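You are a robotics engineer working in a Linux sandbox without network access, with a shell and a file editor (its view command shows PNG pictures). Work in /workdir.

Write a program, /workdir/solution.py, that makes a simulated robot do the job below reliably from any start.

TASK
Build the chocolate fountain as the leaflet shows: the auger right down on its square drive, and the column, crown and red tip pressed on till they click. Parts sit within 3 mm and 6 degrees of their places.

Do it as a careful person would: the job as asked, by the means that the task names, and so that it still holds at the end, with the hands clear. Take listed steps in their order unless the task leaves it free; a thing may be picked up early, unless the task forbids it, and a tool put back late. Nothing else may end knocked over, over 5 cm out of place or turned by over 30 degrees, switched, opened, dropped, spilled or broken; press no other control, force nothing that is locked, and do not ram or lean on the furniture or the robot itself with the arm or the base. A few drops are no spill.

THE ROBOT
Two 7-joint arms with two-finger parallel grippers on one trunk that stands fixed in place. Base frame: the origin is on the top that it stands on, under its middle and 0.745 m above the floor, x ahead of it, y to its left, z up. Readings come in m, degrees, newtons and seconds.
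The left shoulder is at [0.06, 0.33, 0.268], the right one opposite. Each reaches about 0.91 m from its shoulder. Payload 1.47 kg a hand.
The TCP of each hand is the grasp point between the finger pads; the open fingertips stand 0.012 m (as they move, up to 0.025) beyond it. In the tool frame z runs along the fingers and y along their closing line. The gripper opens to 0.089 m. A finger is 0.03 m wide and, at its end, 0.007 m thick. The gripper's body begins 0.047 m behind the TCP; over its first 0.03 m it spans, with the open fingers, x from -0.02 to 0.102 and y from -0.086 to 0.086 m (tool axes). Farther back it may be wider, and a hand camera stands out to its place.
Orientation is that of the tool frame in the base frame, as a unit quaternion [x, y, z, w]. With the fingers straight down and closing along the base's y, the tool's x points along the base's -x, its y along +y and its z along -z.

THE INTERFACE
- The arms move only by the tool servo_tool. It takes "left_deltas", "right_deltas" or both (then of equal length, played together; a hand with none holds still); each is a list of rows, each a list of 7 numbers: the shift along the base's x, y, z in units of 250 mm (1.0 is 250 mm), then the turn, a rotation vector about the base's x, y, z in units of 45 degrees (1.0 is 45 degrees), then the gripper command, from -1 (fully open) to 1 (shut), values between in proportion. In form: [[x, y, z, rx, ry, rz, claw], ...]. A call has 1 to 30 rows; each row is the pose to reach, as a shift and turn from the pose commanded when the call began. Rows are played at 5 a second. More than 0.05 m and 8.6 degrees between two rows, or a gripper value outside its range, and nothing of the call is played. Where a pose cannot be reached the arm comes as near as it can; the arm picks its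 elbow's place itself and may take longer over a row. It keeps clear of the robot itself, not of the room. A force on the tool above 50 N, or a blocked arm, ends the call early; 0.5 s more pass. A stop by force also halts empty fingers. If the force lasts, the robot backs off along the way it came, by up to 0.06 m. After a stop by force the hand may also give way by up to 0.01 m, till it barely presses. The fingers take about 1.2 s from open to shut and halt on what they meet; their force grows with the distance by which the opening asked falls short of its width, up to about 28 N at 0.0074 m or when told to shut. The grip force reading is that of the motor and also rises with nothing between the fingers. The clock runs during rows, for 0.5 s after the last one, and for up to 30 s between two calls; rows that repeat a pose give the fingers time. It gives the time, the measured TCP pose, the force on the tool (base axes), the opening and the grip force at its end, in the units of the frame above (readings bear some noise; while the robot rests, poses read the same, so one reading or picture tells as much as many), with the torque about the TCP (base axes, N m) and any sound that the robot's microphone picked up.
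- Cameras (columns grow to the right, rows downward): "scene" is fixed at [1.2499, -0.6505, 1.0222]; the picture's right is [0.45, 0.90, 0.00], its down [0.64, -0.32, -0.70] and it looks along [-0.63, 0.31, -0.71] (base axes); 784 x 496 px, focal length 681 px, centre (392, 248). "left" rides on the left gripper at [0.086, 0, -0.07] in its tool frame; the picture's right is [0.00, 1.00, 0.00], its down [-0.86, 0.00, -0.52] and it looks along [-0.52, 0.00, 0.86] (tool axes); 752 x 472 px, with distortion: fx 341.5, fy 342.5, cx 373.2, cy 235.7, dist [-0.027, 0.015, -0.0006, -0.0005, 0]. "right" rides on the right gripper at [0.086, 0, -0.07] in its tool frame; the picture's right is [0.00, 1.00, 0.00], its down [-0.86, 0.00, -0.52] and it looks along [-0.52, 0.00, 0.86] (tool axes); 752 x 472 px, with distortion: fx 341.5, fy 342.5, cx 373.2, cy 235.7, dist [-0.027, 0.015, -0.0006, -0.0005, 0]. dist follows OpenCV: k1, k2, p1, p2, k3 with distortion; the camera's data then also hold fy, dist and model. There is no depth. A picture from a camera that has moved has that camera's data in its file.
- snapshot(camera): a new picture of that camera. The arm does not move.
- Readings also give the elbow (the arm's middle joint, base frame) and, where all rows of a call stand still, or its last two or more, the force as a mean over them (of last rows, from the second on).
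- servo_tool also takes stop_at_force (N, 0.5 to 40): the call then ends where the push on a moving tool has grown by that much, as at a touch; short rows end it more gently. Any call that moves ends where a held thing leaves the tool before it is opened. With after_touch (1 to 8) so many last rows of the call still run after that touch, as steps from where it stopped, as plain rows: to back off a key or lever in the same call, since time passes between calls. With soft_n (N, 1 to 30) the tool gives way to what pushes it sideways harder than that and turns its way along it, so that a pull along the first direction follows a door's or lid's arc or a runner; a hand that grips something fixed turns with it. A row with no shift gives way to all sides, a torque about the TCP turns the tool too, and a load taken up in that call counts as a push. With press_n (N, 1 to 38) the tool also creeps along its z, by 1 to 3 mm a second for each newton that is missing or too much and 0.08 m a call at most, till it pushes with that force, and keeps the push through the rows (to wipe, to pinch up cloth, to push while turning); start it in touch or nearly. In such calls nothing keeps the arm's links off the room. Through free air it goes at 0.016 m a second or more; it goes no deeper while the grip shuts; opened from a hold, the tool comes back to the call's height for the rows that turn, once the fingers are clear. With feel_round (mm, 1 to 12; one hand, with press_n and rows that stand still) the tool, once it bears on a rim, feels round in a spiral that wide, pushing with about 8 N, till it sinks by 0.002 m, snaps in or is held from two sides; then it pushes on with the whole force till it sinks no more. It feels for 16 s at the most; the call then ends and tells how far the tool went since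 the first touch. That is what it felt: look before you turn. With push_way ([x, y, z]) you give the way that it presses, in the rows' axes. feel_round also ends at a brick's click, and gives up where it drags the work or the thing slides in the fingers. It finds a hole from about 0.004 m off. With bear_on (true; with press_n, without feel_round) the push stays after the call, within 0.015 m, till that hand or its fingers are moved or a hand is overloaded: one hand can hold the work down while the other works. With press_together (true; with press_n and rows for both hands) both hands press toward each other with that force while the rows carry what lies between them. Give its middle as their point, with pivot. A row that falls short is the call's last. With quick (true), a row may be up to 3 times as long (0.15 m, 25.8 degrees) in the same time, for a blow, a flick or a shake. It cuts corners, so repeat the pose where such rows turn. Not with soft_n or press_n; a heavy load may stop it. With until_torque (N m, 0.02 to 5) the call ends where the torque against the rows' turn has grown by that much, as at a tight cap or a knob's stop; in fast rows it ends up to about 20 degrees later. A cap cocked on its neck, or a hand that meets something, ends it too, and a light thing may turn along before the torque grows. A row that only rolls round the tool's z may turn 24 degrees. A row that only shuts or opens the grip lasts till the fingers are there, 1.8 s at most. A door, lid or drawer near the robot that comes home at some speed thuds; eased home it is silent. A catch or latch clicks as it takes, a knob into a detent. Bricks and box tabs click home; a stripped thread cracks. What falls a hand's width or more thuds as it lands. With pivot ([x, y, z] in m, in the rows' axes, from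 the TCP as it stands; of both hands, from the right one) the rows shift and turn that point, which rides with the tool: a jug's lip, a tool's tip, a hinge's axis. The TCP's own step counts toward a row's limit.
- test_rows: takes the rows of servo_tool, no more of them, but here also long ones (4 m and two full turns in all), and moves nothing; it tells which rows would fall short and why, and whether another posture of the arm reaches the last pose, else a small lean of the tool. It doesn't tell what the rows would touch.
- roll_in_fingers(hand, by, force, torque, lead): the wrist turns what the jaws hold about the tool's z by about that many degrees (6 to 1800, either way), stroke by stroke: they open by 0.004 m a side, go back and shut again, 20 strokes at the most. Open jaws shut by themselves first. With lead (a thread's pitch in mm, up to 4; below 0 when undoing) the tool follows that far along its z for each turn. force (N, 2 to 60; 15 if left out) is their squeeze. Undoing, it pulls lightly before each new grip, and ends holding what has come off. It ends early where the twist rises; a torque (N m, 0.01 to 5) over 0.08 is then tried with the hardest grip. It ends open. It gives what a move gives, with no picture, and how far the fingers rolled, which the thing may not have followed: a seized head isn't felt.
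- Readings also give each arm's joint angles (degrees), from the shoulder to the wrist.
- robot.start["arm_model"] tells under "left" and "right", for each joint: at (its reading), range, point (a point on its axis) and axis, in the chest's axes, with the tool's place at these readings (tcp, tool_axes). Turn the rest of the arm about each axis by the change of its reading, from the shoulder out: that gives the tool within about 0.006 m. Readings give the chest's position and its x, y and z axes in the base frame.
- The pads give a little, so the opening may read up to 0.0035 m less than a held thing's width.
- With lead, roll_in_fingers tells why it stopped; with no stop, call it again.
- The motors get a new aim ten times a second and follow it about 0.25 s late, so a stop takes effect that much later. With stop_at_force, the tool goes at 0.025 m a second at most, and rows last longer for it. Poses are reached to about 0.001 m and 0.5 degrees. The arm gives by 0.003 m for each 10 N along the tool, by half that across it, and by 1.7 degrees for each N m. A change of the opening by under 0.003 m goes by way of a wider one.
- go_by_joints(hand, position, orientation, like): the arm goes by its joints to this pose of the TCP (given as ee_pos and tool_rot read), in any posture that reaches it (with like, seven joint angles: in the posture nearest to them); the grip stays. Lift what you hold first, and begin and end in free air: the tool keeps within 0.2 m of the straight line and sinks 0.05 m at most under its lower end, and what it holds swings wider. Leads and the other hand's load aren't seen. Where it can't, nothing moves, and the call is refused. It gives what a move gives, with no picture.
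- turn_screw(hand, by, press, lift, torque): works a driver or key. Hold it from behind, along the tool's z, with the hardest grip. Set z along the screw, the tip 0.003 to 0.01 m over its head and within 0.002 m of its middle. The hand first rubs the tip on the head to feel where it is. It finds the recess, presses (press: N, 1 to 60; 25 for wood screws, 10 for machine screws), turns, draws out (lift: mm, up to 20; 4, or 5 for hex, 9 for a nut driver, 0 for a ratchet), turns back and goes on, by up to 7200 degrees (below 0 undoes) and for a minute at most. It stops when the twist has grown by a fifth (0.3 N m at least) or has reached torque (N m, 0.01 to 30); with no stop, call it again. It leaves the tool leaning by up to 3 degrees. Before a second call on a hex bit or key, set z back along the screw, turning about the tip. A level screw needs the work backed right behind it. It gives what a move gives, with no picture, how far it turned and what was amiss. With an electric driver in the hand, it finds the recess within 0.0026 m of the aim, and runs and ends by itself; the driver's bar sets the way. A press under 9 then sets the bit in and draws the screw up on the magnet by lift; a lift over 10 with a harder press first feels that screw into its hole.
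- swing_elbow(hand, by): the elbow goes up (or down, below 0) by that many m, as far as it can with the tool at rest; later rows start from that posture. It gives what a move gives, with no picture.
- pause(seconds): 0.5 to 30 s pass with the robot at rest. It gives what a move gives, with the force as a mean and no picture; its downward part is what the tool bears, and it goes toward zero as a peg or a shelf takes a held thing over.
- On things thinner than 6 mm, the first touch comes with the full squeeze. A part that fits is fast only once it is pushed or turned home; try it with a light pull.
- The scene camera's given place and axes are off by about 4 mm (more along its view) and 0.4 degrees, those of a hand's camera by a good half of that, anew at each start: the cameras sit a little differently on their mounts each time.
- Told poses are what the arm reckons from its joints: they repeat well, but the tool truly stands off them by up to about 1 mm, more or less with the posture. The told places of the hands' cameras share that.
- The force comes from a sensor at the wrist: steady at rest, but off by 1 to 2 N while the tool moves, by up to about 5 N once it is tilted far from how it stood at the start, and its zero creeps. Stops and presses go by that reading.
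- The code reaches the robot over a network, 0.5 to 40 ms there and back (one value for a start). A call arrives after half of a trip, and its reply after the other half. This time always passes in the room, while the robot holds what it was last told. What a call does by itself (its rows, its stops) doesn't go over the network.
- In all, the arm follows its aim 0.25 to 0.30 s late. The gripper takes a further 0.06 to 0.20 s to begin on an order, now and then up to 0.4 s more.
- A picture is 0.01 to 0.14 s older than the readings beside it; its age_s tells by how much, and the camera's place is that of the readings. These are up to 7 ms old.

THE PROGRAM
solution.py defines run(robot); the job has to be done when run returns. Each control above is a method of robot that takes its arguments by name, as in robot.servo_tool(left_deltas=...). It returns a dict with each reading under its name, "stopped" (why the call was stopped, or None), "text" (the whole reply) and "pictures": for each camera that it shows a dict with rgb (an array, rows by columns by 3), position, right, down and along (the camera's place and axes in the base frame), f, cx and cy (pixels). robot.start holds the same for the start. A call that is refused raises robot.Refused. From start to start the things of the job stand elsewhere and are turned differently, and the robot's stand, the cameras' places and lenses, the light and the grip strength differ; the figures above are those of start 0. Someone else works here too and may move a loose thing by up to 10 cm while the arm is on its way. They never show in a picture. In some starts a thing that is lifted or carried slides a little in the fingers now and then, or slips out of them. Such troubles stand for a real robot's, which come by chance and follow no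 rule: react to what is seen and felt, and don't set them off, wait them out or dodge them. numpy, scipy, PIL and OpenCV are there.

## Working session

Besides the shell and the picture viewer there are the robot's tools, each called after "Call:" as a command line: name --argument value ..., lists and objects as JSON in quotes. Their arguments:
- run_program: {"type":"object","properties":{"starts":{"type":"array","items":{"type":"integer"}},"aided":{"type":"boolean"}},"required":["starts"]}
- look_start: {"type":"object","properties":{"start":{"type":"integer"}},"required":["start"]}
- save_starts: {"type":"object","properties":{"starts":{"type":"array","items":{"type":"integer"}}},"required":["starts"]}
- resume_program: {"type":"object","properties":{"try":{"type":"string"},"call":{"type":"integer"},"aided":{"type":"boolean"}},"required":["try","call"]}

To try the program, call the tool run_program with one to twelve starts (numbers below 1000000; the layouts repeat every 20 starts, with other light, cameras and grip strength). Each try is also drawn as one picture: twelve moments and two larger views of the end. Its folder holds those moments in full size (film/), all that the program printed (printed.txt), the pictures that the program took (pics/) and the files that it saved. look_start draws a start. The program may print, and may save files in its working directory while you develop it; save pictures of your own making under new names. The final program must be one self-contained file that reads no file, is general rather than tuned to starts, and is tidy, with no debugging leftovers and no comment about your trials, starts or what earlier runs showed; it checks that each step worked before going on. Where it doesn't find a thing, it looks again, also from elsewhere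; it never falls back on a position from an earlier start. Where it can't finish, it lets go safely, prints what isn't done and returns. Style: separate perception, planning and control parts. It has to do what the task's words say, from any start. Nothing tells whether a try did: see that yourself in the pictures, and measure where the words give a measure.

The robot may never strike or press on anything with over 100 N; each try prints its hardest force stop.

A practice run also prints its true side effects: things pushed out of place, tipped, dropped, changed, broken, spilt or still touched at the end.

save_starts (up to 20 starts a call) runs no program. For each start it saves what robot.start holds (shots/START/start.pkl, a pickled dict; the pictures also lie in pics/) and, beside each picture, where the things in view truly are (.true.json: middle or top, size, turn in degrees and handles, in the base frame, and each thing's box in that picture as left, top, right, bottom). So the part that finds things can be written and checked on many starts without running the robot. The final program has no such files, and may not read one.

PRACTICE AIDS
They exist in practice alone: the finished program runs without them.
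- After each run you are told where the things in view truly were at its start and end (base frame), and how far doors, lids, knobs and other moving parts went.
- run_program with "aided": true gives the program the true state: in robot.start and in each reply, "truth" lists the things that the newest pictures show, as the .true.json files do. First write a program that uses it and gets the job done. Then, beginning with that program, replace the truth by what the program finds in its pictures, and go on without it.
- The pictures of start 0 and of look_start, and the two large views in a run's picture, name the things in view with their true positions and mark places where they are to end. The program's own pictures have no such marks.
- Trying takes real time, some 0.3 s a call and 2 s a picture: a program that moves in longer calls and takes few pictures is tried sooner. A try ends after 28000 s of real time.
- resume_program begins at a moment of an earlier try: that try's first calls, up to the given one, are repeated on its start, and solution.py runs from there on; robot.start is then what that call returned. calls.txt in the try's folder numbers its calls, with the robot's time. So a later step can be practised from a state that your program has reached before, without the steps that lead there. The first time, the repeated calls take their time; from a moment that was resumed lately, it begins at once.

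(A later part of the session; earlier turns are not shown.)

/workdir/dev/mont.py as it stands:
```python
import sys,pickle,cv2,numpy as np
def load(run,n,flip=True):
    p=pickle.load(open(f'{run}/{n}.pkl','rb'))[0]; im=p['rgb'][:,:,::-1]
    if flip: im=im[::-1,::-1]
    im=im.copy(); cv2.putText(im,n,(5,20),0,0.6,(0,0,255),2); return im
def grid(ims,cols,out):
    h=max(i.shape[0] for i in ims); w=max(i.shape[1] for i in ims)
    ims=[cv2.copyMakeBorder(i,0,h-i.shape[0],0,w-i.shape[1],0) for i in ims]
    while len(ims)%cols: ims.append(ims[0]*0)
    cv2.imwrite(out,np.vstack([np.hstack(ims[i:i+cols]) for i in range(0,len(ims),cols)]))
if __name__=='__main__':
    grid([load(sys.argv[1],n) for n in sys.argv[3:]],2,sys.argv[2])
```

```bash
cd /workdir && cat src/b_perception2.py && cat dev/u.py && cat tmp/collect.py
```

```text
def locate(belief, views, others=(), tries=3):
    """The best fit within the belief's spread: tries many places roughly, then fits the likeliest."""
    thing, count = belief.thing, 2500
    draws = np.random.default_rng(0).normal(size=(count, 5)) * np.linspace(0, 1.6, count)[:, None]
    shifts = (draws[:, :3] * belief.spread) @ belief.axes.T
    turns = turn(np.radians(belief.tilt) * draws[:, 3:] @ across(thing.axis))
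    marks, weight = np.zeros(count), 6
    for view in views:
        points, _, normals = contour(thing, view, others)
        some = slice(None, None, len(points) // 90 + 1)
        moved = (points[some] - thing.middle) @ turns.transpose(0, 2, 1) + (thing.middle + shifts)[:, None]
        marks += view.agreement(view.project(moved), normals[some], 1.5).sum(1)
        weight += len(points[some])
    marks = marks / weight - 0.005 * (draws ** 2).sum(1)
    pixel = min(length(view.at - thing.middle) / view.focal[0] for view in views)
    found = []
    for k in peaks(marks, shifts, 3 * pixel, tries):
        axis = turns[k] @ thing.axis
        start = Thing(thing.shape, thing.middle + shifts[k] - axis * thing.shape.height / 2, axis)
        found += fit([belief], views, others, reaches=(4, 3, 2, 1.5), start=[start])
    return max(found, key=lambda other: other.support)


def peaks(marks, places, apart, count):
    """The indices of the best marks whose places lie apart."""
    marks, best = marks.copy(), []
    while len(best) < count and np.isfinite(marks).any():
        best.append(int(marks.argmax()))
        marks[np.linalg.norm(places - places[best[-1]], axis=1) < apart] = -np.inf
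    return best


def colour_of(thing, views, others=()):
    """The median colour of the thing's visible faces."""
    section, axes = thing.shape.section, np.array([*across(thing.axis), thing.axis])
    angles = np.linspace(0, 2 * np.pi, 12, endpoint=False)
    points = thing.foot + np.array([(r * np.cos(a), r * np.sin(a), z) for a in angles
                                    for r, z in (section[1:] + section[:-1]) / 2]) @ axes
    colours = [np.zeros((0, 3))]
    for view in views:
        pixels = view.project(points)
        seen = view.shows(points, pixels)
        for other in (thing, *others):
            seen &= ~hidden_by(other, points, view.at)
        colours.append(view.rgb[view.index(pixels[seen])])
    colours = np.vstack(colours)
    return np.median(colours, 0) if len(colours) else np.ones(3)


def ground_grid(low, high, step):
    x, y = np.meshgrid(np.arange(low[0], high[0], step), np.arange(low[1], high[1], step))
    return np.dstack([x, y, 0 * x])


WORKSPACE = np.array([[0.08, -0.45], [1.0, 0.07]])


class Board:
    """The blue board on the table."""
    HEIGHT = 10 * MM

    def __init__(self, centre, heading, size):
        self.centre, self.half = np.r_[centre, 0.0], np.array(size) / 2
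        self.axes = np.array([level(heading), level(heading + 90)])

    def beyond(self, points):
        """How far the points lie outside of the board's outline (below 0 within it), and which way is out."""
        local = (points - self.centre) @ self.axes.T
        over = np.abs(local) - self.half
        out = np.where(over.max(-1, keepdims=True) > 0, np.maximum(over, 0), over >= over.max(-1, keepdims=True))
        distance = np.linalg.norm(np.maximum(over, 0), axis=-1) + np.minimum(over.max(-1), 0)
        return distance, unit(out * np.sign(local)) @ self.axes

    def resting(self, shape, places):
        """The feet and axes with which the shape may rest at these places: flat, or leaning on the edge."""
        (beyond, out), radius, doubt = self.beyond(places), shape.foot_radius, 4 * MM
        feet = np.vstack([places[beyond < doubt] + UP * self.HEIGHT, places[beyond > radius - doubt]])
        axes = np.tile(UP, (len(feet), 1))
        if radius > 0.4 * shape.height + self.HEIGHT:
            leans = (beyond > -doubt) & (beyond < radius + doubt)
            sine = self.HEIGHT / (radius + 1.05 * beyond[leans, None].clip(0, radius))
            feet = np.vstack([feet, places[leans] + UP * radius * sine])
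            axes = np.vstack([axes, out[leans] * sine + UP * np.sqrt(1 - sine ** 2)])
        return feet, axes


def scan(shape, feet, axes, views, others=(), blur=1.5):
    """For each foot and axis: how well the shape's top circles there lie on edges in the pictures."""
    angles = np.linspace(0, 2 * np.pi, 18, endpoint=False)[:, None]
    marks, weights = np.zeros(len(feet)), np.full(len(feet), 0.5)
    alive = np.arange(len(feet))
    for done, (r, z) in enumerate(shape.top[::-1]):
        first, second = across(axes[alive])
        centres = feet[alive] + z * axes[alive]
        points = np.float32(centres[:, None] + r * (first[:, None] * np.cos(angles) + second[:, None] * np.sin(angles)))
        for view in views:
            pixels = view.project(points)
            seen = view.shows(points, pixels)
            for other in others:
                seen &= ~hidden_by(other, centres, view.at)[:, None]
            normals = unit(np.roll(pixels, 1, 1) - np.roll(pixels, -1, 1))[..., ::-1] * [1, -1]
            marks[alive] += (view.agreement(pixels, normals, blur) * seen).mean(1)
            weights[alive] += seen.mean(1)
        alive = np.argsort(-marks / weights)[:max(len(feet) // 10, 500)] if not done else alive
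    return np.where(np.isin(np.arange(len(feet)), alive), marks / weights, -1.0)


def warmth_map(places, views, base):
    """How red against blue the ground looks at these places in each view; nan where it doesn't show."""
    layers = []
    for view in views:
        points = places.reshape(-1, 3)
        pixels = view.project(points)
        red, _, blue = view.rgb[view.index(pixels)].T
        seen = view.shows(points, pixels) & ~hidden_by(base, points, view.at)
        layers.append(np.where(seen, (red - blue) / (red + blue + 10), np.nan).reshape(places.shape[:2]))
    return np.array(layers)


def find_base(views, mount):
    """Finds the bowl, and sets the camera's mount right by it."""
    feet = ground_grid(*WORKSPACE, 6 * MM).reshape(-1, 3) + UP * Board.HEIGHT
    marks = scan(BASE, feet, np.tile(UP, (len(feet), 1)), views, blur=2.5)
    belief = Belief(Thing(BASE, feet[marks.argmax()]), (20 * MM, 20 * MM, 0.3 * MM), 0.1)
    return fit([belief], views, reaches=(9, 7, 5, 3, 2, 1.5), mount=mount)[0]


class Screen:
    """What stands tall beyond the board (the leaflet), as a map of distances from its footprint."""
    HEIGHT = 0.27

    def __init__(self, footprint, low, step):
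        self.low, self.step = low, step
        inside, outside = (cv2.distanceTransform(np.uint8(m), cv2.DIST_L2, 5) for m in (footprint, ~footprint))
        self.distance = np.minimum(outside - inside, 1000) * step

    def beyond(self, points):
        cell = np.clip((points[..., :2] - self.low) / self.step, 0, np.array(self.distance.shape[::-1]) - 1).astype(int)
        return self.distance[cell[..., 1], cell[..., 0]]


def blob(mask, width, choose):
    """One connected patch of the mask, once everything narrower than the width (cells) is gone."""
    count, labels = cv2.connectedComponents(cv2.morphologyEx(np.uint8(mask), cv2.MORPH_OPEN, np.ones((width, width))))
    return labels == choose(labels) if count > 1 else np.zeros_like(mask)


def find_ground(views, base):
    """Finds the board by its blue, and the leaflet as the widest patch beyond it where no wood shows."""
    step, low = 2 * MM, np.array([0.0, -0.55])
    places = ground_grid(low, (1.15, 0.2), step)
    warmth = np.sort(warmth_map(places + UP * Board.HEIGHT, views, base), 0)
    last = np.maximum(np.isfinite(warmth).sum(0) - 1, 0)[None]
    usual, warmest = (np.take_along_axis(warmth, k, 0)[0] for k in (last // 2, last))
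    from_base = np.linalg.norm(places[..., :2] - base.foot[:2], axis=2)
    blue, wood = np.nanpercentile(usual[from_base < 0.16], 35), np.nanpercentile(usual[from_base < 0.45], 85)

    patch = blob((usual < blue + 0.2 * (wood - blue)) | (from_base < BASE.radius), 9,
                 lambda labels: labels.flat[from_base.argmin()])
    heading = cv2.minAreaRect(np.float32(places[patch][:, :2]))[2]
    axes = np.array([level(heading), level(heading + 90)])
    local, sides = places[patch] @ axes.T, []
    for k in (0, 1):
        strip = np.round(local[:, 1 - k] / 0.01)
        ends = np.array([(local[strip == s, k].min(), local[strip == s, k].max()) for s in np.unique(strip)])
        sides.append((np.percentile(ends[:, 0], 30) - step, np.percentile(ends[:, 1], 70) + step))
    board = Board((np.mean(sides, 1) @ axes)[:2], heading, np.ptp(sides, axis=1))

    covered = (warmest < blue + 0.65 * (wood - blue)) & (board.beyond(places)[0] > 0) & (places[..., 1] > board.centre[1])
    patch = blob(cv2.morphologyEx(np.uint8(covered), cv2.MORPH_CLOSE, np.ones((3, 3))), 21,
                 lambda labels: np.bincount(labels.ravel())[1:].argmax() + 1)
    footprint = np.zeros(patch.shape, np.uint8)
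    if patch.any():
        cv2.fillConvexPoly(footprint, cv2.convexHull(cv2.findNonZero(np.uint8(patch))), 1)
    return board, Screen(footprint > 0, low, step)


def candidates(shape, views, board, others, region=WORKSPACE, count=5):
    """The likeliest places where this shape rests within the region."""
    places = ground_grid(*region, 3 * MM).reshape(-1, 3)
    feet, axes = board.resting(shape, places)
    marks = scan(shape, feet, axes, views, [other for other in others if other.shape is BASE])
    found = []
    for k in peaks(marks, feet, 8 * MM, count):
        flat = axes[k, 2] == 1
        belief = Belief(Thing(shape, feet[k], axes[k]), (10 * MM, 10 * MM, (0.7 if flat else 2) * MM), 1 if flat else 5)
        found += fit([belief], views, others, reaches=(3, 2, 1.5))
    return found

import sys,pickle,glob,time,json,types
sys.path.insert(0,'/workdir/dev')
from mont import grid
def src(): return ''.join(open(f).read() for f in sorted(glob.glob('/workdir/src/*.py')))
open('/workdir/tmp/fount.py','w').write(src()); sys.path.insert(0,'/workdir/tmp')
import fount
from fount import *
np.set_printoptions(precision=2,suppress=True,linewidth=200)
CAMAX=np.array([[0,1,0],[-0.856,0,-0.517],[-0.517,0,0.856]]).T
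def mkview(pic,w,mount):
    A=np.array([pic[k] for k in('right','down','along')]).T; R=Rotation.from_matrix(A@CAMAX.T).as_matrix()
    return View(pic,Pose(np.array(pic['position'])-R@CAMERA,R),w,mount)
def old(run,n,w,mount): return mkview(pickle.load(open(f'/workdir/runs/{run}/{n}.pkl','rb'))[0],w,mount)
def draw(v,things,crop=None,size=None,mask=False,others=True,label=None):
    im=(255*(v.rgb[...,::-1]/255)**0.8).astype(np.uint8).copy()
    if mask: im[cv2.morphologyEx(v.fingers.astype(np.uint8),cv2.MORPH_GRADIENT,np.ones((2,2)))>0]=(255,0,255)
    P=[contour(t,v,[o for o in things if o is not t] if others else ())[1] for t in things]
    lo=np.zeros(2,int); hi=v.size; f=1
    if crop is not None:
        t=crop; A=v.project(t.middle+np.array([[a*t.shape.radius,b*t.shape.radius,c*t.shape.height/2] for a in(-1,1) for b in(-1,1) for c in(-1,1)])@np.array([*across(t.axis),t.axis]))
        c=(A.min(0)+A.max(0))/2; h=min((A.max(0)-A.min(0)).max()/2+6,300); lo=(c-h).astype(int); hi=lo+int(2*h); f=size/int(2*h)
        im=cv2.warpAffine(im,np.array([[f,0,(0.5-lo[0])*f-0.5],[0,f,(0.5-lo[1])*f-0.5]]),(size,size),flags=cv2.INTER_CUBIC)
    for p in P:
        for q in ((p-lo+0.5)*f-0.5).clip(-99,9999): cv2.circle(im,(int(q[0]*16),int(q[1]*16)),14,(0,255,0),-1,cv2.LINE_AA,4)
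    im=im[::-1,::-1].copy()
    if label: cv2.putText(im,label,(4,16),0,0.5,(0,0,255),1)
    return im
NAMES={'white auger':AUGER,'brown spacer':SPACER,'large fountain tier':LARGE_TIER,'medium fountain tier':MEDIUM_TIER,'small fountain tier':SMALL_TIER,'fountain column':COLUMN,'copper crown':CROWN,'red auger tip':TIP,'chocolate fountain base':BASE}
def survey(n):
    d=pickle.load(open(f'/workdir/data/survey_{n}.pkl','rb')); m=Mount()
    views=[mkview(v[0],OPEN,m) for v in d['views']]; T={}
    for tl in [d['start']['truth'],d['scene'][1]]+[v[2] for v in d['views']]:
        for t in tl: T[(t['name'],round(t['centre'][0],2),round(t['centre'][1],2))]=t
    return views,m,list(T.values())
def true_thing(t):
    s=NAMES[t['name']]; return Thing(s,np.array(t['centre'])-UP*s.height/2)
ALL=sorted(int(f.split('_')[-1][:-4]) for f in glob.glob('/workdir/data/survey_*.pkl'))
import numpy as np, cv2, pickle, time
from scipy.spatial.transform import Rotation as Rot
DOWN=np.diag([-1.,1,-1]); CAM=np.array([0.086,0,-0.07])
SH={'right':np.array([0.06,-0.33,0.268]),'left':np.array([0.06,0.33,0.268])}
def frame(h,p,r=0): return Rot.from_euler('ZYX',[h,-p,r],degrees=True).as_matrix()@DOWN
def angles(R):
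    h,p,r=Rot.from_matrix(R@DOWN).as_euler('ZYX',degrees=True); return np.array([h,-p,r])
def bearing(p,hand='right'): d=p-SH[hand]; return np.degrees(np.arctan2(d[1],d[0]))
class Arm:
    def __init__(s,robot,hand): s.robot=robot; s.h=hand; s.r=robot.start; s.sync()
    def sync(s): s.p=np.array(s.r[s.h+'_ee_pos']); s.R=Rot.from_quat(s.r[s.h+'_tool_rot']).as_matrix()
    def play(s,P,Rs,claw=-1):
        for i in range(0,len(P),30):
            rows=[[*((p-s.p)/0.25),*(Rot.from_matrix(R@s.R.T).as_rotvec()/np.radians(45)),claw] for p,R in zip(P[i:i+30],Rs[i:i+30])]
            s.r=s.robot.servo_tool(**{s.h+'_deltas':[list(map(float,r)) for r in rows]})
            s.p,s.R=P[i:i+30][-1],Rs[i:i+30][-1]
            if s.r['stopped']: print('STOP',s.r['stopped']); s.sync(); return
    def go(s,p,h,pitch):
        a=angles(s.R); q7=s.r[s.h+'_joint angles'][6]
        if s.h=='right':
            d=a[0]-bearing(s.p); a[0]+=360*round((180-q7-d)/360)
            h=bearing(np.array(p))+(h-bearing(np.array(p)))%360
        b=np.array([h,pitch,0]); p=np.array(p)
        n=int(max(np.linalg.norm(p-s.p)/0.045,np.linalg.norm(b-a)/8))+1
        t=np.r_[np.arange(1,n+1)/n,1]
        s.play([s.p+(p-s.p)*k for k in t],[frame(*(a+(b-a)*k)) for k in t])
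def run(robot):
    t0=time.time(); print('wall',t0)
    l=Arm(robot,'left'); tgt=np.array([0.27,0.26,0.42]); l.go(tgt,bearing(tgt,'left')-bearing(l.p,'left'),0)
    print(l.r['left_joint angles'],l.r['left_elbow'])
    a=Arm(robot,'right'); a.r=l.r
    if a.p[2]<0.28: a.play([a.p+[-0.02*k,0,0.025*k] for k in range(1,5)],[a.R]*4)
    V=[((0.64,-0.13,0.40),180,-12),((0.70,-0.36,0.38),105,0),((0.50,-0.43,0.33),90,22),((0.26,-0.36,0.40),70,0),((0.36,-0.12,0.40),100,-28)]
    out=[]
    for c,h,p in V:
        R=frame(h,p); a.go(np.array(c)-R@CAM,h,p)
        r=robot.snapshot(camera='right'); out.append((r['pictures']['right'],{k:v for k,v in a.r.items() if k!='pictures'},r.get('truth')))
        print(a.r['time_s'],round(time.time()-t0),a.r['right_joint angles'],np.round((np.array(a.r['right_ee_pos'])-a.p)*1e3,1))
    r=robot.snapshot(camera='scene')
    pickle.dump(dict(views=out,scene=(r['pictures']['scene'],r.get('truth')),start=robot.start),open('survey.pkl','wb'))
    print('wall',time.time())
```

```bash
cd /workdir && cat tmp/t5.py tmp/t6.py tmp/t7.py && cat dev/kin.py dev/mont.py && ls runs && cat tmp/o0
```

```text
import sys; sys.path.insert(0,'dev')
from u import *
out=[]
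for n in ALL[int(sys.argv[1])::2]:
    views,m,T=survey(n); b=find_base(views,m); B,S=find_ground(views,b); t0=time.time()
    tb=[t for t in T if 'board' in t['name']][0]['centre']; lf=[t for t in T if 'leaflet' in t['name']][0]
    xs=np.arange(0.2,1.0,0.005); ys=np.arange(-0.1,0.2,0.002); G=np.dstack(np.meshgrid(xs,ys)); M=S.beyond(G)<0; y0=ys[M.any(1)].min(); xr=xs[M[ys<y0+0.1].any(0)]
    print(n,'board',(B.centre-tb)[:2]*1e3,B.half*2e3,'leaf',lf['centre'][:2],lf['yaw'],'front',round(y0-lf['centre'][1],3),np.array([xr.min(),xr.max()])-lf['centre'][0])
    for sh in (LARGE_TIER,MEDIUM_TIER,SMALL_TIER,SPACER,CROWN,TIP,COLUMN,CUP,PEG):
        tr=[np.array(t['centre']) for t in T if NAMES.get(t['name']) is sh]
        if sh is CUP: tr=[np.array(tb)+[.23,.11,.0045]]
        if sh is PEG: tr=[np.array(tb)+[-.19,-.11,-.005]]
        C=candidates(sh,views,B,[b],count=10 if sh is SPACER else 5)
        for i,c in enumerate(C):
            d=min([c.middle-x for x in tr],key=length); near=min([t for t in T if t['name'] in NAMES],key=lambda t:length((c.middle-t['centre'])[:2]))
            out.append(dict(n=n,shape=sh.name,rank=i,d=d*1e3,ok=length(d)<0.007,sup=c.support,col=colour_of(c,views,[b]),tilt=c.tilt,ttilt=near['tilt'],near=near['name'] if length((c.middle-near['centre'])[:2])<0.04 else '',at=c.middle,ntrue=len(tr),board=colour_of(Thing(Shape('d','',[(0,0),(230,0),(231,0)],(),()),b.foot),views,[b])))
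    print('  %.1fs'%(time.time()-t0))
pickle.dump(out,open(f'tmp/cand{sys.argv[1]}.pkl','wb'))
import pickle,numpy as np
np.set_printoptions(precision=2,suppress=True,linewidth=200)
O=pickle.load(open('tmp/cand0.pkl','rb'))+pickle.load(open('tmp/cand1.pkl','rb'))
for sh in dict.fromkeys(o['shape'] for o in O):
    A=[o for o in O if o['shape']==sh]; good={}
    for o in A:
        if o['ok']:
            k=(o['n'],tuple(np.round(o['at']-o['d']/1e3,3)))
            if k not in good or good[k]['sup']<o['sup']: good[k]=o
    G=list(good.values()); N=sum({o['n']:o['ntrue'] for o in A}.values()); Bd=sorted([o for o in A if not o['ok']],key=lambda o:-o['sup'])
    f=lambda o:np.array([o['col'][0]/o['col'][1],o['col'][0]/o['col'][2],o['col'][1]/o['board'][1]])
    print(sh,len(G),'of',N,'sup',np.percentile([o['sup'] for o in G],[0,10,50]),'rank',max(o['rank'] for o in G),'err',np.mean([o['d'] for o in G],0),np.std([o['d'] for o in G],0),'tilterr',round(max(abs(o['tilt']-o['ttilt']) for o in G),1))
    print('    col min',np.min([f(o) for o in G],0),'max',np.max([f(o) for o in G],0))
    print('    false',[(round(float(o['sup']),2),o['near'][:6],np.round(f(o),1).tolist()) for o in Bd[:4]])
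import sys; sys.path.insert(0,'dev')
from u import *
O=pickle.load(open('tmp/cand0.pkl','rb'))+pickle.load(open('tmp/cand1.pkl','rb'))
for n in (1,10,20,32): print([(np.round(o['d'],0).tolist(),round(float(o['sup']),2)) for o in O if o['shape']=='peg' and o['n']==n])
for o in O:
    if not o['ok'] and o['sup']>0.52 and o['shape'] in('spacer','small tier') and length(o['d'])<20: print(o['n'],o['shape'],o['at'],o['d'],round(o['sup'],2),round(o['tilt']),o['ttilt'])
m=Mount(); m.error=np.r_[np.array([1.17,.16,-4.2])*1e-3,np.radians([-.14,-.08,.01])]
ims=[]
for n,w in (('aug_pre',.04),('aug_at',.04),('aug_up',.0115),('aug_over',.0115)):
    v=old('006_start7',n,w,m); im=draw(v,[]); ims.append(cv2.resize(im[:,286:466],None,fx=2,fy=2,interpolation=cv2.INTER_CUBIC))
grid(ims,4,'tmp/m.png')
import numpy as np
from scipy.spatial.transform import Rotation as Rot
class Kin:
    def __init__(s,start,hand):
        m=start['arm_model'][hand]
        C=np.array(start['chest axes']).T; o=np.array(start['chest position'])
        s.q0=np.radians(m['at']); s.lim=np.radians(m['range'])
        s.pt=np.array(m['point'])@C.T+o; s.ax=np.array(m['axis'])@C.T; s.ax/=np.linalg.norm(s.ax,axis=1)[:,None]
        s.tcp=C@np.array(m['tcp'])+o; s.R0=C@np.array(m['tool_axes']).T
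    def fk(s,q):
        R=np.eye(3); t=np.zeros(3); P=[];A=[]
        for i in range(7):
            P.append(R@s.pt[i]+t); A.append(R@s.ax[i])
            Ri=Rot.from_rotvec(s.ax[i]*(q[i]-s.q0[i])).as_matrix()
            t=t+R@(s.pt[i]-Ri@s.pt[i]); R=R@Ri
        return R@s.tcp+t,R@s.R0,np.array(P),np.array(A)
import sys,pickle,cv2,numpy as np
def load(run,n,flip=True):
    p=pickle.load(open(f'{run}/{n}.pkl','rb'))[0]; im=p['rgb'][:,:,::-1]
    if flip: im=im[::-1,::-1]
    im=im.copy(); cv2.putText(im,n,(5,20),0,0.6,(0,0,255),2); return im
def grid(ims,cols,out):
    h=max(i.shape[0] for i in ims); w=max(i.shape[1] for i in ims)
    ims=[cv2.copyMakeBorder(i,0,h-i.shape[0],0,w-i.shape[1],0) for i in ims]
    while len(ims)%cols: ims.append(ims[0]*0)
    cv2.imwrite(out,np.vstack([np.hstack(ims[i:i+cols]) for i in range(0,len(ims),cols)]))
if __name__=='__main__':
    grid([load(sys.argv[1],n) for n in sys.argv[3:]],2,sys.argv[2])
002_start1
003_start0
004_start0
005_start7
006_start7
007_start7
008_start7
009_start1
009_start10
009_start14
009_start2
010_start20
010_start23
010_start24
010_start25
010_start26
010_start28
010_start29
010_start31
010_start32
010_start37
010_start38
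010_start39
1 board [ 0.95 -2.94] [309.65 618.44] leaf [0.692, 0.104] 1.0 front -0.102 [-0.15  0.24]
  10.2s
10 board [-1. -1.] [308. 618.] leaf [0.509, 0.146] -9.0 front -0.122 [-0.08  0.21]
  9.5s
20 board [ 0. -1.] [616. 308.] leaf [0.51, 0.128] 1.0 front -0.098 [-0.07  0.23]
  11.0s
24 board [-1. -3.] [308. 618.] leaf [0.47, 0.112] 1.0 front -0.1 [-0.18  0.21]
  11.3s
26 board [-2.  0.] [310. 616.] leaf [0.531, 0.116] 1.0 front -0.096 [-0.1   0.21]
  10.9s
29 board [1. 1.] [308. 618.] leaf [0.705, 0.12] -5.0 front -0.114 [-0.01  0.24]
  10.9s
32 board [0. 0.] [616. 310.] leaf [0.487, 0.105] -1.0 front -0.097 [-0.18  0.14]
  11.0s
38 board [0. 1.] [616. 308.] leaf [0.639, 0.117] 6.0 front -0.103 [-0.21  0.26]
  11.1s
```

View /workdir/start0/pics/000_scene.png

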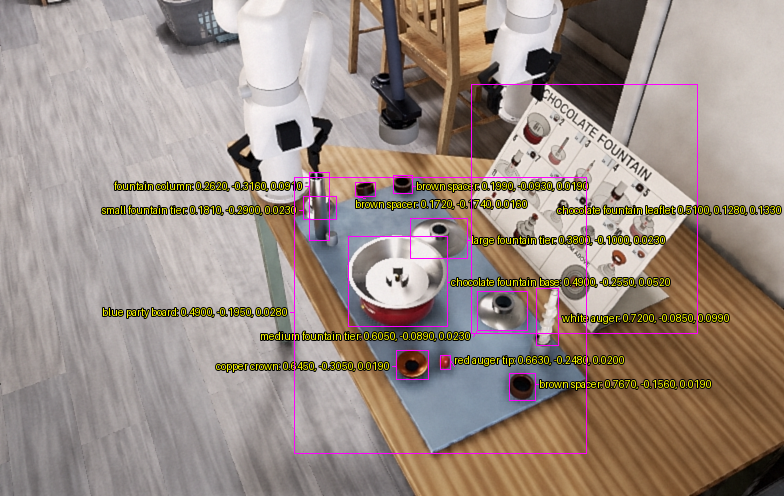

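```bash
cd /workdir && cat dev/lib0.py && cat tmp/list2.py && ls shots/0 shots/0/pics && python3 - <<'E'
import json,glob
for n in range(20):
    T={}
    for f in glob.glob(f'shots/{n}/pics/*.true.json'):
        d=json.load(open(f))
        for t in (d if isinstance(d,list) else d.get('things',d)):
            T[(t['name'],round(t['centre'][0],2),round(t['centre'][1],2))]=t
    s=''
    for t in sorted(T.values(),key=lambda t:t['name']):
        nm={'white auger':'A','brown spacer':'s','large fountain tier':'L','medium fountain tier':'M','small fountain tier':'S','fountain column':'Col','copper crown':'Cr','red auger tip':'T','chocolate fountain base':'B','chocolate fountain leaflet':'Lf'}.get(t['name'])
        if nm: s+=f"{nm}({t['centre'][0]*1e3:.0f},{t['centre'][1]*1e3:.0f}"+(f",t{t['tilt']:.0f}" if t.get('tilt',0)>2 else '')+') '
    print(n,s)
E
```

```text
import numpy as np, cv2, pickle, time
from scipy.spatial.transform import Rotation as Rot, Slerp
DOWN = Rot.from_quat([0,1,0,0])
CAM_P=np.array([0.086,0,-0.07])
def rz(d): return Rot.from_euler('z',d,degrees=True)
def ry(d): return Rot.from_euler('y',d,degrees=True)
def rx(d): return Rot.from_euler('x',d,degrees=True)
def tool(yaw=0,pitch=0):
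    # yaw: heading of the camera's view; pitch: fingers lean toward that heading
    return rz(yaw)*ry(-pitch)*DOWN
class Arm:
    def __init__(s,robot,hand):
        s.robot=robot; s.h=hand; s.r=robot.start; s.sync(); s.claw=-1
        w=s.r[hand+'_grip_width']; s.claw=-1 if w>0.085 else 1
    def sync(s):
        s.p=np.array(s.r[s.h+'_ee_pos']); s.R=Rot.from_quat(s.r[s.h+'_tool_rot'])
    @property
    def pos(s): return np.array(s.r[s.h+'_ee_pos'])
    @property
    def rot(s): return Rot.from_quat(s.r[s.h+'_tool_rot'])
    @property
    def force(s): return np.array(s.r[s.h+'_force'])
    @property
    def width(s): return s.r[s.h+'_grip_width']
    def rows(s,poses):
        return [list(map(float,list((p-s.p)/0.25)+list((R*s.R.inv()).as_rotvec()/np.radians(45))+[c])) for p,R,c in poses]
    def play(s,poses,**kw):
        for i in range(0,len(poses),30):
            ch=poses[i:i+30]
            s.r=s.robot.servo_tool(**{s.h+'_deltas':s.rows(ch)},**kw)
            s.p,s.R,s.claw=ch[-1]
            if s.r['stopped'] or kw:
                s.sync()
                if s.r['stopped']: break
        return s.r
    def move(s,p=None,R=None,claw=None,step=0.04,astep=7,hold=0,**kw):
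        p=s.p if p is None else np.array(p,float); R=s.R if R is None else R; claw=s.claw if claw is None else claw
        rv=(R*s.R.inv()).as_rotvec()
        n=max(1,int(np.ceil(max(np.linalg.norm(p-s.p)/step,np.degrees(np.linalg.norm(rv))/astep))))
        poses=[(s.p+(p-s.p)*k/n,Rot.from_rotvec(rv*k/n)*s.R,claw) for k in range(1,n+1)]
        poses+=[poses[-1]]*hold
        return s.play(poses,**kw)
    def grip(s,w=None):
        c=1 if w is None else 1-2*w/0.0887
        return s.move(claw=max(-1,min(1,c)))
    def cam_to(s,c,R,**kw):
        return s.move(np.array(c)-R.apply(CAM_P),R,**kw)
    def look_at(s,target,dist,R,**kw):
        along=R.apply([-0.517,0,0.856])
        return s.cam_to(np.array(target)-along*dist,R,**kw)
    def snap(s,name=None,cam=None):
        cam=cam or s.h
        r=s.robot.snapshot(camera=cam); pic=r['pictures'][cam]
        if name: pickle.dump((pic,{k:v for k,v in r.items() if k!='pictures'}),open(name+'.pkl','wb'))
        return pic
    def say(s,tag='',q=False):
        r=s.r;h=s.h
        print(tag,'t',r['time_s'],np.round(s.pos*1e3,1),'e',np.round((s.pos-s.p)*1e3,1),'%.1f'%np.degrees((s.rot*s.R.inv()).magnitude()),'F',r[h+'_force'],'T',r[h+'_torque'],'w',r[h+'_grip_width'],*(['q',r[h+'_joint angles']] if q else []),(r['stopped'] or '')[:110],{k:v for k,v in r.items() if not k.startswith(('left','right','chest','stopped')) and k not in('text','pictures','time_s','stopped','truth','arm_model')} or '')
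    def truth(s,name,cam='scene'):
        r=s.robot.snapshot(camera=cam); t=[t for t in r['truth'] if name in t['name']]
        for x in t: print('   truth',x['name'],x['centre'],x['yaw'],x['tilt'],x['foot_top_z'])
        return t
def ztip(w): return 0.012-0.042+np.sqrt(0.055**2-(w/2-0.0089)**2)
def grasp(xy,h,yaw,pitch,w,d=0.0):
    R=tool(yaw,pitch); c=np.array([0.015*np.sign(pitch),0,ztip(w)])
    return np.array([xy[0],xy[1],h])-d*np.sign(pitch)*rz(yaw).apply([1,0,0])-R.apply(c),R
def cl(w): return 1-2*w/0.0887
def probe(a,dz,step=0.001,fmax=6,tag='dn'):
    for k in range(int(round(dz/step))):
        a.move(a.p-[0,0,step],hold=1); a.say(tag)
        if a.force[2]>fmax or a.r['stopped']: break
import json,pickle,numpy as np
for s in range(10,20):
    seen={}
    allt=[]
    for c in ['scene','left','right']:
        for t in json.load(open(f'shots/{s}/pics/000_{c}.true.json'))['things']:
            k=(t['name'],tuple(t['centre']))
            if k not in seen: seen[k]=1; allt.append(t)
    d=pickle.load(open(f'shots/{s}/start.pkl','rb'))
    print('== start',s,d['left_ee_pos'],d['right_ee_pos'])
    print('; '.join('%s %s%s'%(t['name'].replace('fountain ','').replace('chocolate ','').split()[-1 if 'tier' not in t['name'] else 0],t['centre'],(' T%d'%t['tilt'] if t['tilt'] else '')+(' y%d'%t['yaw'] if t['name'][-4:] in('base','oard','uger','flet') else '')) for t in sorted(allt,key=lambda t:t['name'])))
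shots/0:
pics
start.pkl

shots/0/pics:
000_left.json
000_left.png
000_left.true.json
000_right.json
000_right.png
000_right.true.json
000_scene.json
000_scene.png
000_scene.true.json
0 s(199,-93) s(172,-174,t23) s(767,-156) B(490,-255) Lf(510,128) Cr(645,-305) Col(262,-316) L(380,-100) M(605,-89) T(663,-248) S(181,-290) A(720,-85) 
1 s(311,-260) s(347,-172) s(731,-375) B(590,-255) Lf(692,104) Cr(732,-213) Col(370,-380) L(480,-100) M(702,-91) T(605,-107) S(308,-18,t11) A(820,-85) 
2 s(356,-374) s(338,-194) s(878,-187) B(590,-255) Lf(639,80) Cr(750,-355,t29) Col(459,-366) L(480,-100) M(680,-95) T(718,-211) S(294,-83) A(820,-85) 
3 s(221,-225,t22) s(330,-273) s(836,-265) B(540,-255) Lf(576,123) Cr(684,-254) Col(407,-338) L(430,-100) M(674,-83) T(695,-177) S(302,-124) A(770,-85) 
4 s(157,-100) s(175,-196,t27) s(768,-122) B(490,-255) Lf(470,112) Cr(631,-294) Col(216,-287) L(380,-100) M(644,-86) T(684,-163) S(320,-216) A(720,-85) 
5 s(587,-47) s(361,-370,t15) s(885,-137) B(590,-255) Lf(607,103) Cr(737,-370,t15) Col(346,-261) L(480,-100) M(680,-95) T(769,-241) S(303,-139) A(820,-85) 
6 s(205,-3) s(169,-274,t20) s(762,-230) B(490,-255) Lf(531,116) Cr(688,-327) Col(307,-259) L(380,-100) M(815,-107,t10) T(609,-154) S(211,-111) A(720,-85) 
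7 s(357,-289) s(152,-122) s(810,-163,t21) B(490,-255) Lf(511,141) Cr(645,-305) Col(311,-235) L(380,-100) M(781,-291) T(678,-130) S(252,-125) A(720,-85) 
8 s(220,-234) s(324,-370,t15) s(766,-153) B(490,-255) Lf(576,107) Cr(648,-346) Col(205,-310) L(380,-100) M(587,-65) T(671,-145) S(180,-24,t12) A(720,-85) 
9 s(294,-165) s(452,-318) s(862,-210) B(590,-255) Cr(774,-278) Col(388,-332) L(480,-100) M(680,-95) T(706,-209) S(313,-25,t13) A(820,-85) 
10 s(162,-241,t16) s(154,-57) s(778,-136) B(490,-255) Lf(509,146) Cr(645,-263) Col(225,-274) L(380,-100) M(580,-95) T(674,-168) S(256,-140) A(720,-85) 
11 s(289,-369,t15) s(486,-56) s(684,-205) B(490,-255) Lf(590,134) Cr(676,-358,t24) Col(330,-302) L(296,-119) M(580,-95) T(628,-168) S(163,-137,t13) A(720,-85) 
12 s(168,-126,t19) s(206,-359,t21) s(792,-29,t18) B(490,-255) Lf(487,105) Cr(653,-259) Col(436,-381) L(306,-203) M(561,-90) T(699,-153) S(283,-63) A(720,-85) 
13 s(587,-75) s(329,-150) s(838,-153) B(590,-255) Lf(625,146) Cr(775,-292) Col(418,-300) L(480,-100) M(707,-75) T(732,-195) S(244,-92,t8) A(820,-85) 
14 s(297,-234) s(220,-172) s(760,-319) B(490,-255) Lf(525,147) Cr(659,-346) Col(219,-244) L(380,-100) M(768,-192) T(652,-214) S(278,-356,t17) A(720,-85) 
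15 s(216,-262,t18) s(397,-328) s(823,-99) B(540,-255) Lf(532,105) Cr(692,-257) Col(296,-218) L(430,-100) M(666,-80) T(556,-106) S(226,-127,t17) A(770,-85) 
16 s(340,-235) s(487,-36,t29) s(710,-160) B(490,-255) Lf(529,117) Cr(670,-270) Col(240,-316) L(380,-100) M(591,-82) T(650,-197) S(197,-124) A(720,-85) 
17 s(268,-274,t19) s(290,-152) s(845,1) B(590,-255) Lf(583,90) Cr(774,-275) Col(430,-281) L(480,-100) M(712,-101) T(724,-190) S(306,-10,t9) A(820,-85) 
18 s(357,-260) s(272,-52) s(781,-169) B(540,-255) Lf(639,117) Cr(695,-305) Col(245,-319) L(430,-100) M(630,-95) T(692,-218) S(291,-150) A(770,-85) 
19 s(335,-157) s(308,-285) s(756,-219) B(590,-255) Lf(617,146) Cr(764,-361,t21) Col(415,-278) L(480,-100) M(718,-81) T(710,-174) S(253,-48,t9) A(820,-85) 
```

```bash
cd /workdir && ls runs/00[5-8]*; grep -c . runs/00[3-8]*/calls.txt; grep -l soft_n runs/*/calls.txt; head -c 1500 runs/006_start7/calls.txt; echo; cut -c1-170 runs/007_start7/printed.txt | awk 'NR%3==0' | head -60
```

```text
runs/005_start7:
calls.txt
col_at.pkl
col_done.pkl
col_near.pkl
col_over.pkl
film
film.png
pics
printed.txt
room1.pkl
room2.pkl
solution.py

runs/006_start7:
aug_at.pkl
aug_done.pkl
aug_in.pkl
aug_over.pkl
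aug_pre.pkl
aug_up.pkl
calls.txt
film
film.png
pics
printed.txt
solution.py

runs/007_start7:
brown1_at.pkl
brown1_done.pkl
brown1_near.pkl
brown1_over.pkl
brown1_pre.pkl
brown1_seat.pkl
brown1_up.pkl
calls.txt
film
film.png
large_at.pkl
large_done.pkl
large_near.pkl
large_over.pkl
large_pre.pkl
large_seat.pkl
large_up.pkl
pics
printed.txt
solution.py
tw_at.pkl
tw_done.pkl
tw_pre.pkl

runs/008_start7:
calls.txt
crown_at.pkl
crown_done.pkl
crown_near.pkl
crown_over.pkl
crown_pre.pkl
crown_up.pkl
film
film.png
final.pkl
pics
printed.txt
small_at.pkl
small_done.pkl
small_near.pkl
small_over.pkl
small_pre.pkl
small_seat.pkl
small_up.pkl
solution.py
tip_at.pkl
tip_done.pkl
tip_near.pkl
tip_over.pkl
tip_pre.pkl
tip_up.pkl
runs/003_start0/calls.txt:26
runs/004_start0/calls.txt:112
runs/005_start7/calls.txt:54
runs/006_start7/calls.txt:82
runs/007_start7/calls.txt:162
runs/008_start7/calls.txt:267
1 0.1 s test_rows
2 2.6 s servo_tool
3 6.5 s servo_tool
4 6.5 s snapshot
5 9.1 s servo_tool
6 9.1 s snapshot
7 11.8 s servo_tool
8 13.5 s servo_tool
9 16.5 s servo_tool
10 16.5 s snapshot
11 17.8 s servo_tool
12 19.6 s servo_tool
13 22.5 s servo_tool
14 22.5 s snapshot
15 22.5 s snapshot
16 24.4 s servo_tool
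17 24.4 s snapshot
18 25.4 s servo_tool
19 26.3 s servo_tool
20 27.2 s servo_tool
21 28.2 s servo_tool
22 29.1 s servo_tool
23 30.0 s servo_tool
24 31.0 s servo_tool
25 31.9 s servo_tool
26 32.8 s servo_tool
27 33.8 s servo_tool
28 34.7 s servo_tool
29 35.6 s servo_tool
30 36.6 s servo_tool
31 37.5 s servo_tool
32 38.4 s servo_tool
33 39.4 s servo_tool
34 40.3 s servo_tool
35 41.2 s servo_tool
36 42.1 s servo_tool
37 43.1 s servo_tool
38 44.0 s servo_tool
39 44.9 s servo_tool
40 45.9 s servo_tool
41 46.8 s servo_tool
42 47.7 s servo_tool
43 48.7 s servo_tool
44 49.6 s servo_tool
45 50.5 s servo_tool
46 51.5 s servo_tool
47 52.4 s servo_tool
48 53.3 s servo_tool
49 54.3 s servo_tool
50 54.3 s snapshot
51 56.5 s servo_tool
52 58.0 s servo_tool
53 60.1 s servo_tool
54 62.2 s servo_tool
55 62.2 s snapshot
56 64.4 s servo_tool
57 64.4 s snapshot
58 66.0 s servo_tool
59 68.5 s servo_tool
60 68.5 s snapshot
61 68.5 s snapshot
62 71.0 s servo_tool
63 74.9 s servo_tool
64 74.9 s snapshot
65 74.9 s snapshot
66 76.7 s servo_tool
67 76.7 s snapshot
68 82.0 s servo_tool
69 82.0 s snapshot
70 83.0 s servo_tool
71 83.9 s servo_tool
72 84.8 s servo_tool
73 85.8 s servo_tool
74 86.7 s ser
   truth white auger [0.49, -0.255, 0.153] -11.0 0 [0.064, 0.242]
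tw t 102.8 [ 490.7 -254.7  263.4] e [0. 0. 0.] 0.0 F [0.1, 0.0, 3.9] T [0.04, 0.01, 0.08] w 0.0079  
   truth white auger [0.49, -0.255, 0.153] -14.0 0 [0.064, 0.242]
tw t 107.1 [ 491.1 -254.4  262.8] e [0. 0. 0.] 0.0 F [0.2, -0.1, 5.3] T [0.03, 0.04, 0.06] w 0.0076  
   truth white auger [0.49, -0.255, 0.153] -14.0 0 [0.064, 0.242]
tw t 111.1 [ 491.2 -255.   262.4] e [0. 0. 0.] 0.0 F [0.0, 0.0, 3.9] T [0.01, 0.04, 0.03] w 0.0079  
   truth white auger [0.491, -0.255, 0.153] -13.0 0 [0.064, 0.242]
turn t 116.8 [ 491.9 -254.6  262.1] e [0. 0. 0.] 0.0 F [0.0, -0.1, 6.8] T [-0.01, -0.01, 0.05] w 0.0079  
brown1 at t 128.4 [ 355.4 -296.7   35. ] e [0. 0. 0.] 0.0 F [0.0, 0.5, 0.1] T [-0.07, 0.01, -0.02] w 0.0664 q [-9.7, 5.0, -7.3, 153.7, 54.9, 51.9, 26.7]  
over t 138.1 [ 489.4 -262.1  274.5] e [ 0.4  0.2 -0.6] 0.4 F [0.1, 1.0, -0.2] T [-0.1, 0.03, -0.02] w 0.0416 q [-9.0, -10.4, -1.5, 128.1, 44.9, 69.7, 70.4]  
   truth brown spacer [0.81, -0.163, 0.016] -92.0 21 [0.0, 0.032]
   truth brown spacer [0.49, -0.253, 0.234] 165.0 1 [0.225, 0.243]
open t 142.3 [ 489.5 -262.2  252.9] e [0.  0.1 0.1] 0.1 F [0.2, 0.3, 0.4] T [-0.06, 0.04, -0.01] w 0.0547  {'heard': 'thud'}
   truth brown spacer [0.152, -0.122, 0.009] 85.0 0 [0.0, 0.018]
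grip t 156.6 [387.  -99.8  55.4] e [0.1 0.3 0.2] 0.1 F [-0.3, -0.1, 1.3] T [0.02, -0.14, -0.03] w 0.0419  
   truth large fountain tier [0.49, -0.257, 0.256] -104.0 1 [0.242, 0.27]
   truth large fountain tier [0.49, -0.255, 0.191] -104.0 2 [0.176, 0.207]
   truth large fountain tier [0.49, -0.255, 0.115] -103.0 0 [0.102, 0.128]
```

```bash
cd /workdir && python3 - <<'E'
import pickle,numpy as np
np.set_printoptions(precision=3,suppress=True,linewidth=200)
d=pickle.load(open('shots/0/start.pkl','rb'))
print(d.keys()); m=d['arm_model']['right']
for k in m: print(k,np.array(m[k]).tolist())
for n in range(20):
    d=pickle.load(open(f'shots/{n}/start.pkl','rb')); print(n,d['chest position'],d['left_ee_pos'],d['right_ee_pos'],d['right_joint angles'],d['left_joint angles'][6])
E
```

```text
dict_keys(['stopped', 'text', 'time_s', 'left_ee_pos', 'left_tool_rot', 'left_force', 'left_torque', 'left_grip_width', 'left_gripper_force', 'left_joint angles', 'left_elbow', 'right_ee_pos', 'right_tool_rot', 'right_force', 'right_torque', 'right_grip_width', 'right_gripper_force', 'right_joint angles', 'right_elbow', 'chest position', 'chest axes', 'pictures', 'arm_model'])
at [-47.01, -31.76, 25.74, 129.47, 13.37, 80.03, 152.85]
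range [[-175.0, 175.0], [-116.0, 118.0], [-175.0, 175.0], [-3.0, 181.0], [-175.0, 175.0], [-95.0, 178.0], [-175.0, 175.0]]
point [[0.06, -0.33, 0.0], [0.06, -0.33, 0.0], [-0.0452, -0.2172, 0.2492], [-0.0011, -0.231, 0.2741], [0.319, -0.3747, 0.2885], [0.319, -0.3747, 0.2885], [0.3865, -0.4093, 0.1914]]
axis [[0.0, 0.0, 1.0], [0.7315, 0.6818, 0.0], [-0.3589, 0.385, 0.8503], [0.4072, 0.8843, -0.2286], [0.8765, -0.4487, -0.1744], [0.4555, 0.8902, -0.001], [-0.0017, -0.0003, -1.0]]
slides [False, False, False, False, False, False, False]
tcp [0.3863, -0.4094, 0.0416]
tool_axes [[-1.0, -0.0009, 0.0017], [-0.0009, 1.0, -0.0003], [-0.0017, -0.0003, -1.0]]
0 [0.0, 0.0001, 0.2682] [0.3899, 0.0401, 0.3174] [0.3863, -0.4094, 0.3096] [-47.0, -31.8, 25.7, 129.5, 13.4, 80.0, 152.9] -139.7
1 [-0.0001, 0.0, 0.2678] [0.3774, 0.1027, 0.3553] [0.3912, -0.2473, 0.2838] [74.2, -42.0, -45.1, 131.5, -28.6, 82.1, -138.2] -141.2
2 [0.0001, -0.0, 0.268] [0.3172, 0.0451, 0.3679] [0.3857, -0.2555, 0.3264] [73.4, -42.5, -41.6, 125.6, -26.8, 89.1, -139.1] -134.5
3 [0.0001, 0.0, 0.2681] [0.3879, 0.0534, 0.3051] [0.3156, -0.2326, 0.37] [61.2, -44.5, -24.0, 126.3, -16.6, 95.5, -138.0] -140.9
4 [0.0, 0.0001, 0.2681] [0.3898, 0.0362, 0.3318] [0.3548, -0.2971, 0.3592] [73.7, -52.7, -38.1, 124.1, -29.9, 100.3, -137.6] -139.3
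5 [-0.0001, -0.0001, 0.268] [0.4625, 0.0202, 0.355] [0.368, -0.2798, 0.3653] [74.1, -47.7, -38.8, 121.3, -27.9, 98.1, -138.7] -141.4
6 [-0.0, -0.0001, 0.268] [0.3898, 0.0437, 0.3387] [0.3482, -0.3051, 0.3392] [71.5, -55.5, -38.2, 128.6, -31.1, 98.7, -137.8] -140.1
7 [-0.0001, -0.0001, 0.268] [0.39, 0.0399, 0.308] [0.3424, -0.3615, 0.3534] [-52.4, -45.5, 28.4, 128.1, 19.9, 93.4, 149.6] -139.1
8 [0.0001, 0.0001, 0.268] [0.3866, 0.0612, 0.2997] [0.3935, -0.3197, 0.3087] [60.9, -42.7, -42.1, 128.7, -27.1, 86.1, -150.7] -139.6
9 [-0.0, 0.0001, 0.2679] [0.3181, 0.0322, 0.3757] [0.4154, -0.3355, 0.2866] [-58.4, -36.8, 44.7, 129.3, 25.3, 79.8, 155.2] -134.1
10 [0.0001, 0.0, 0.2681] [0.4621, 0.0252, 0.3682] [0.6652, -0.3297, 0.2163] [-32.5, 34.5, 45.3, 81.5, -24.7, 74.2, -165.6] -142.0
11 [-0.0001, 0.0001, 0.2681] [0.4622, 0.016, 0.3007] [0.3349, -0.3196, 0.3662] [64.4, -53.4, -33.7, 125.6, -27.0, 101.3, -142.9] -140.8
12 [-0.0001, 0.0001, 0.268] [0.3189, 0.0306, 0.3714] [0.439, -0.386, 0.3109] [-60.3, -26.7, 41.9, 121.5, 17.9, 79.7, 155.1] -132.2
13 [-0.0001, 0.0001, 0.2678] [0.3806, 0.0916, 0.3106] [0.4279, -0.28, 0.3566] [87.1, -44.7, -51.4, 113.6, -33.5, 96.9, -138.9] -143.2
14 [-0.0001, -0.0001, 0.2682] [0.3198, -0.0262, 0.3749] [0.4544, -0.4827, 0.3099] [-68.1, -15.2, 41.4, 114.9, 10.3, 76.7, 150.0] -126.6
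15 [-0.0, 0.0002, 0.268] [0.3874, 0.0556, 0.3126] [0.3682, -0.2804, 0.3341] [71.2, -48.3, -39.5, 127.2, -28.4, 93.2, -139.3] -141.1
16 [-0.0001, 0.0001, 0.2681] [0.3177, 0.0383, 0.382] [0.3673, -0.2814, 0.3365] [71.3, -48.4, -39.4, 126.8, -28.4, 93.7, -139.3] -133.5
17 [0.0, -0.0001, 0.268] [0.3185, 0.0324, 0.366] [0.3619, -0.2876, 0.3316] [70.1, -50.0, -38.8, 128.5, -29.0, 93.9, -139.4] -132.0
18 [-0.0002, -0.0001, 0.268] [0.3874, 0.0572, 0.3097] [0.3139, -0.2337, 0.382] [64.9, -45.1, -25.3, 123.9, -17.8, 98.1, -136.1] -140.9
19 [-0.0001, -0.0, 0.268] [0.3895, 0.0322, 0.2903] [0.3659, -0.2834, 0.3463] [71.8, -48.4, -38.9, 125.1, -28.2, 95.6, -139.4] -138.7
```

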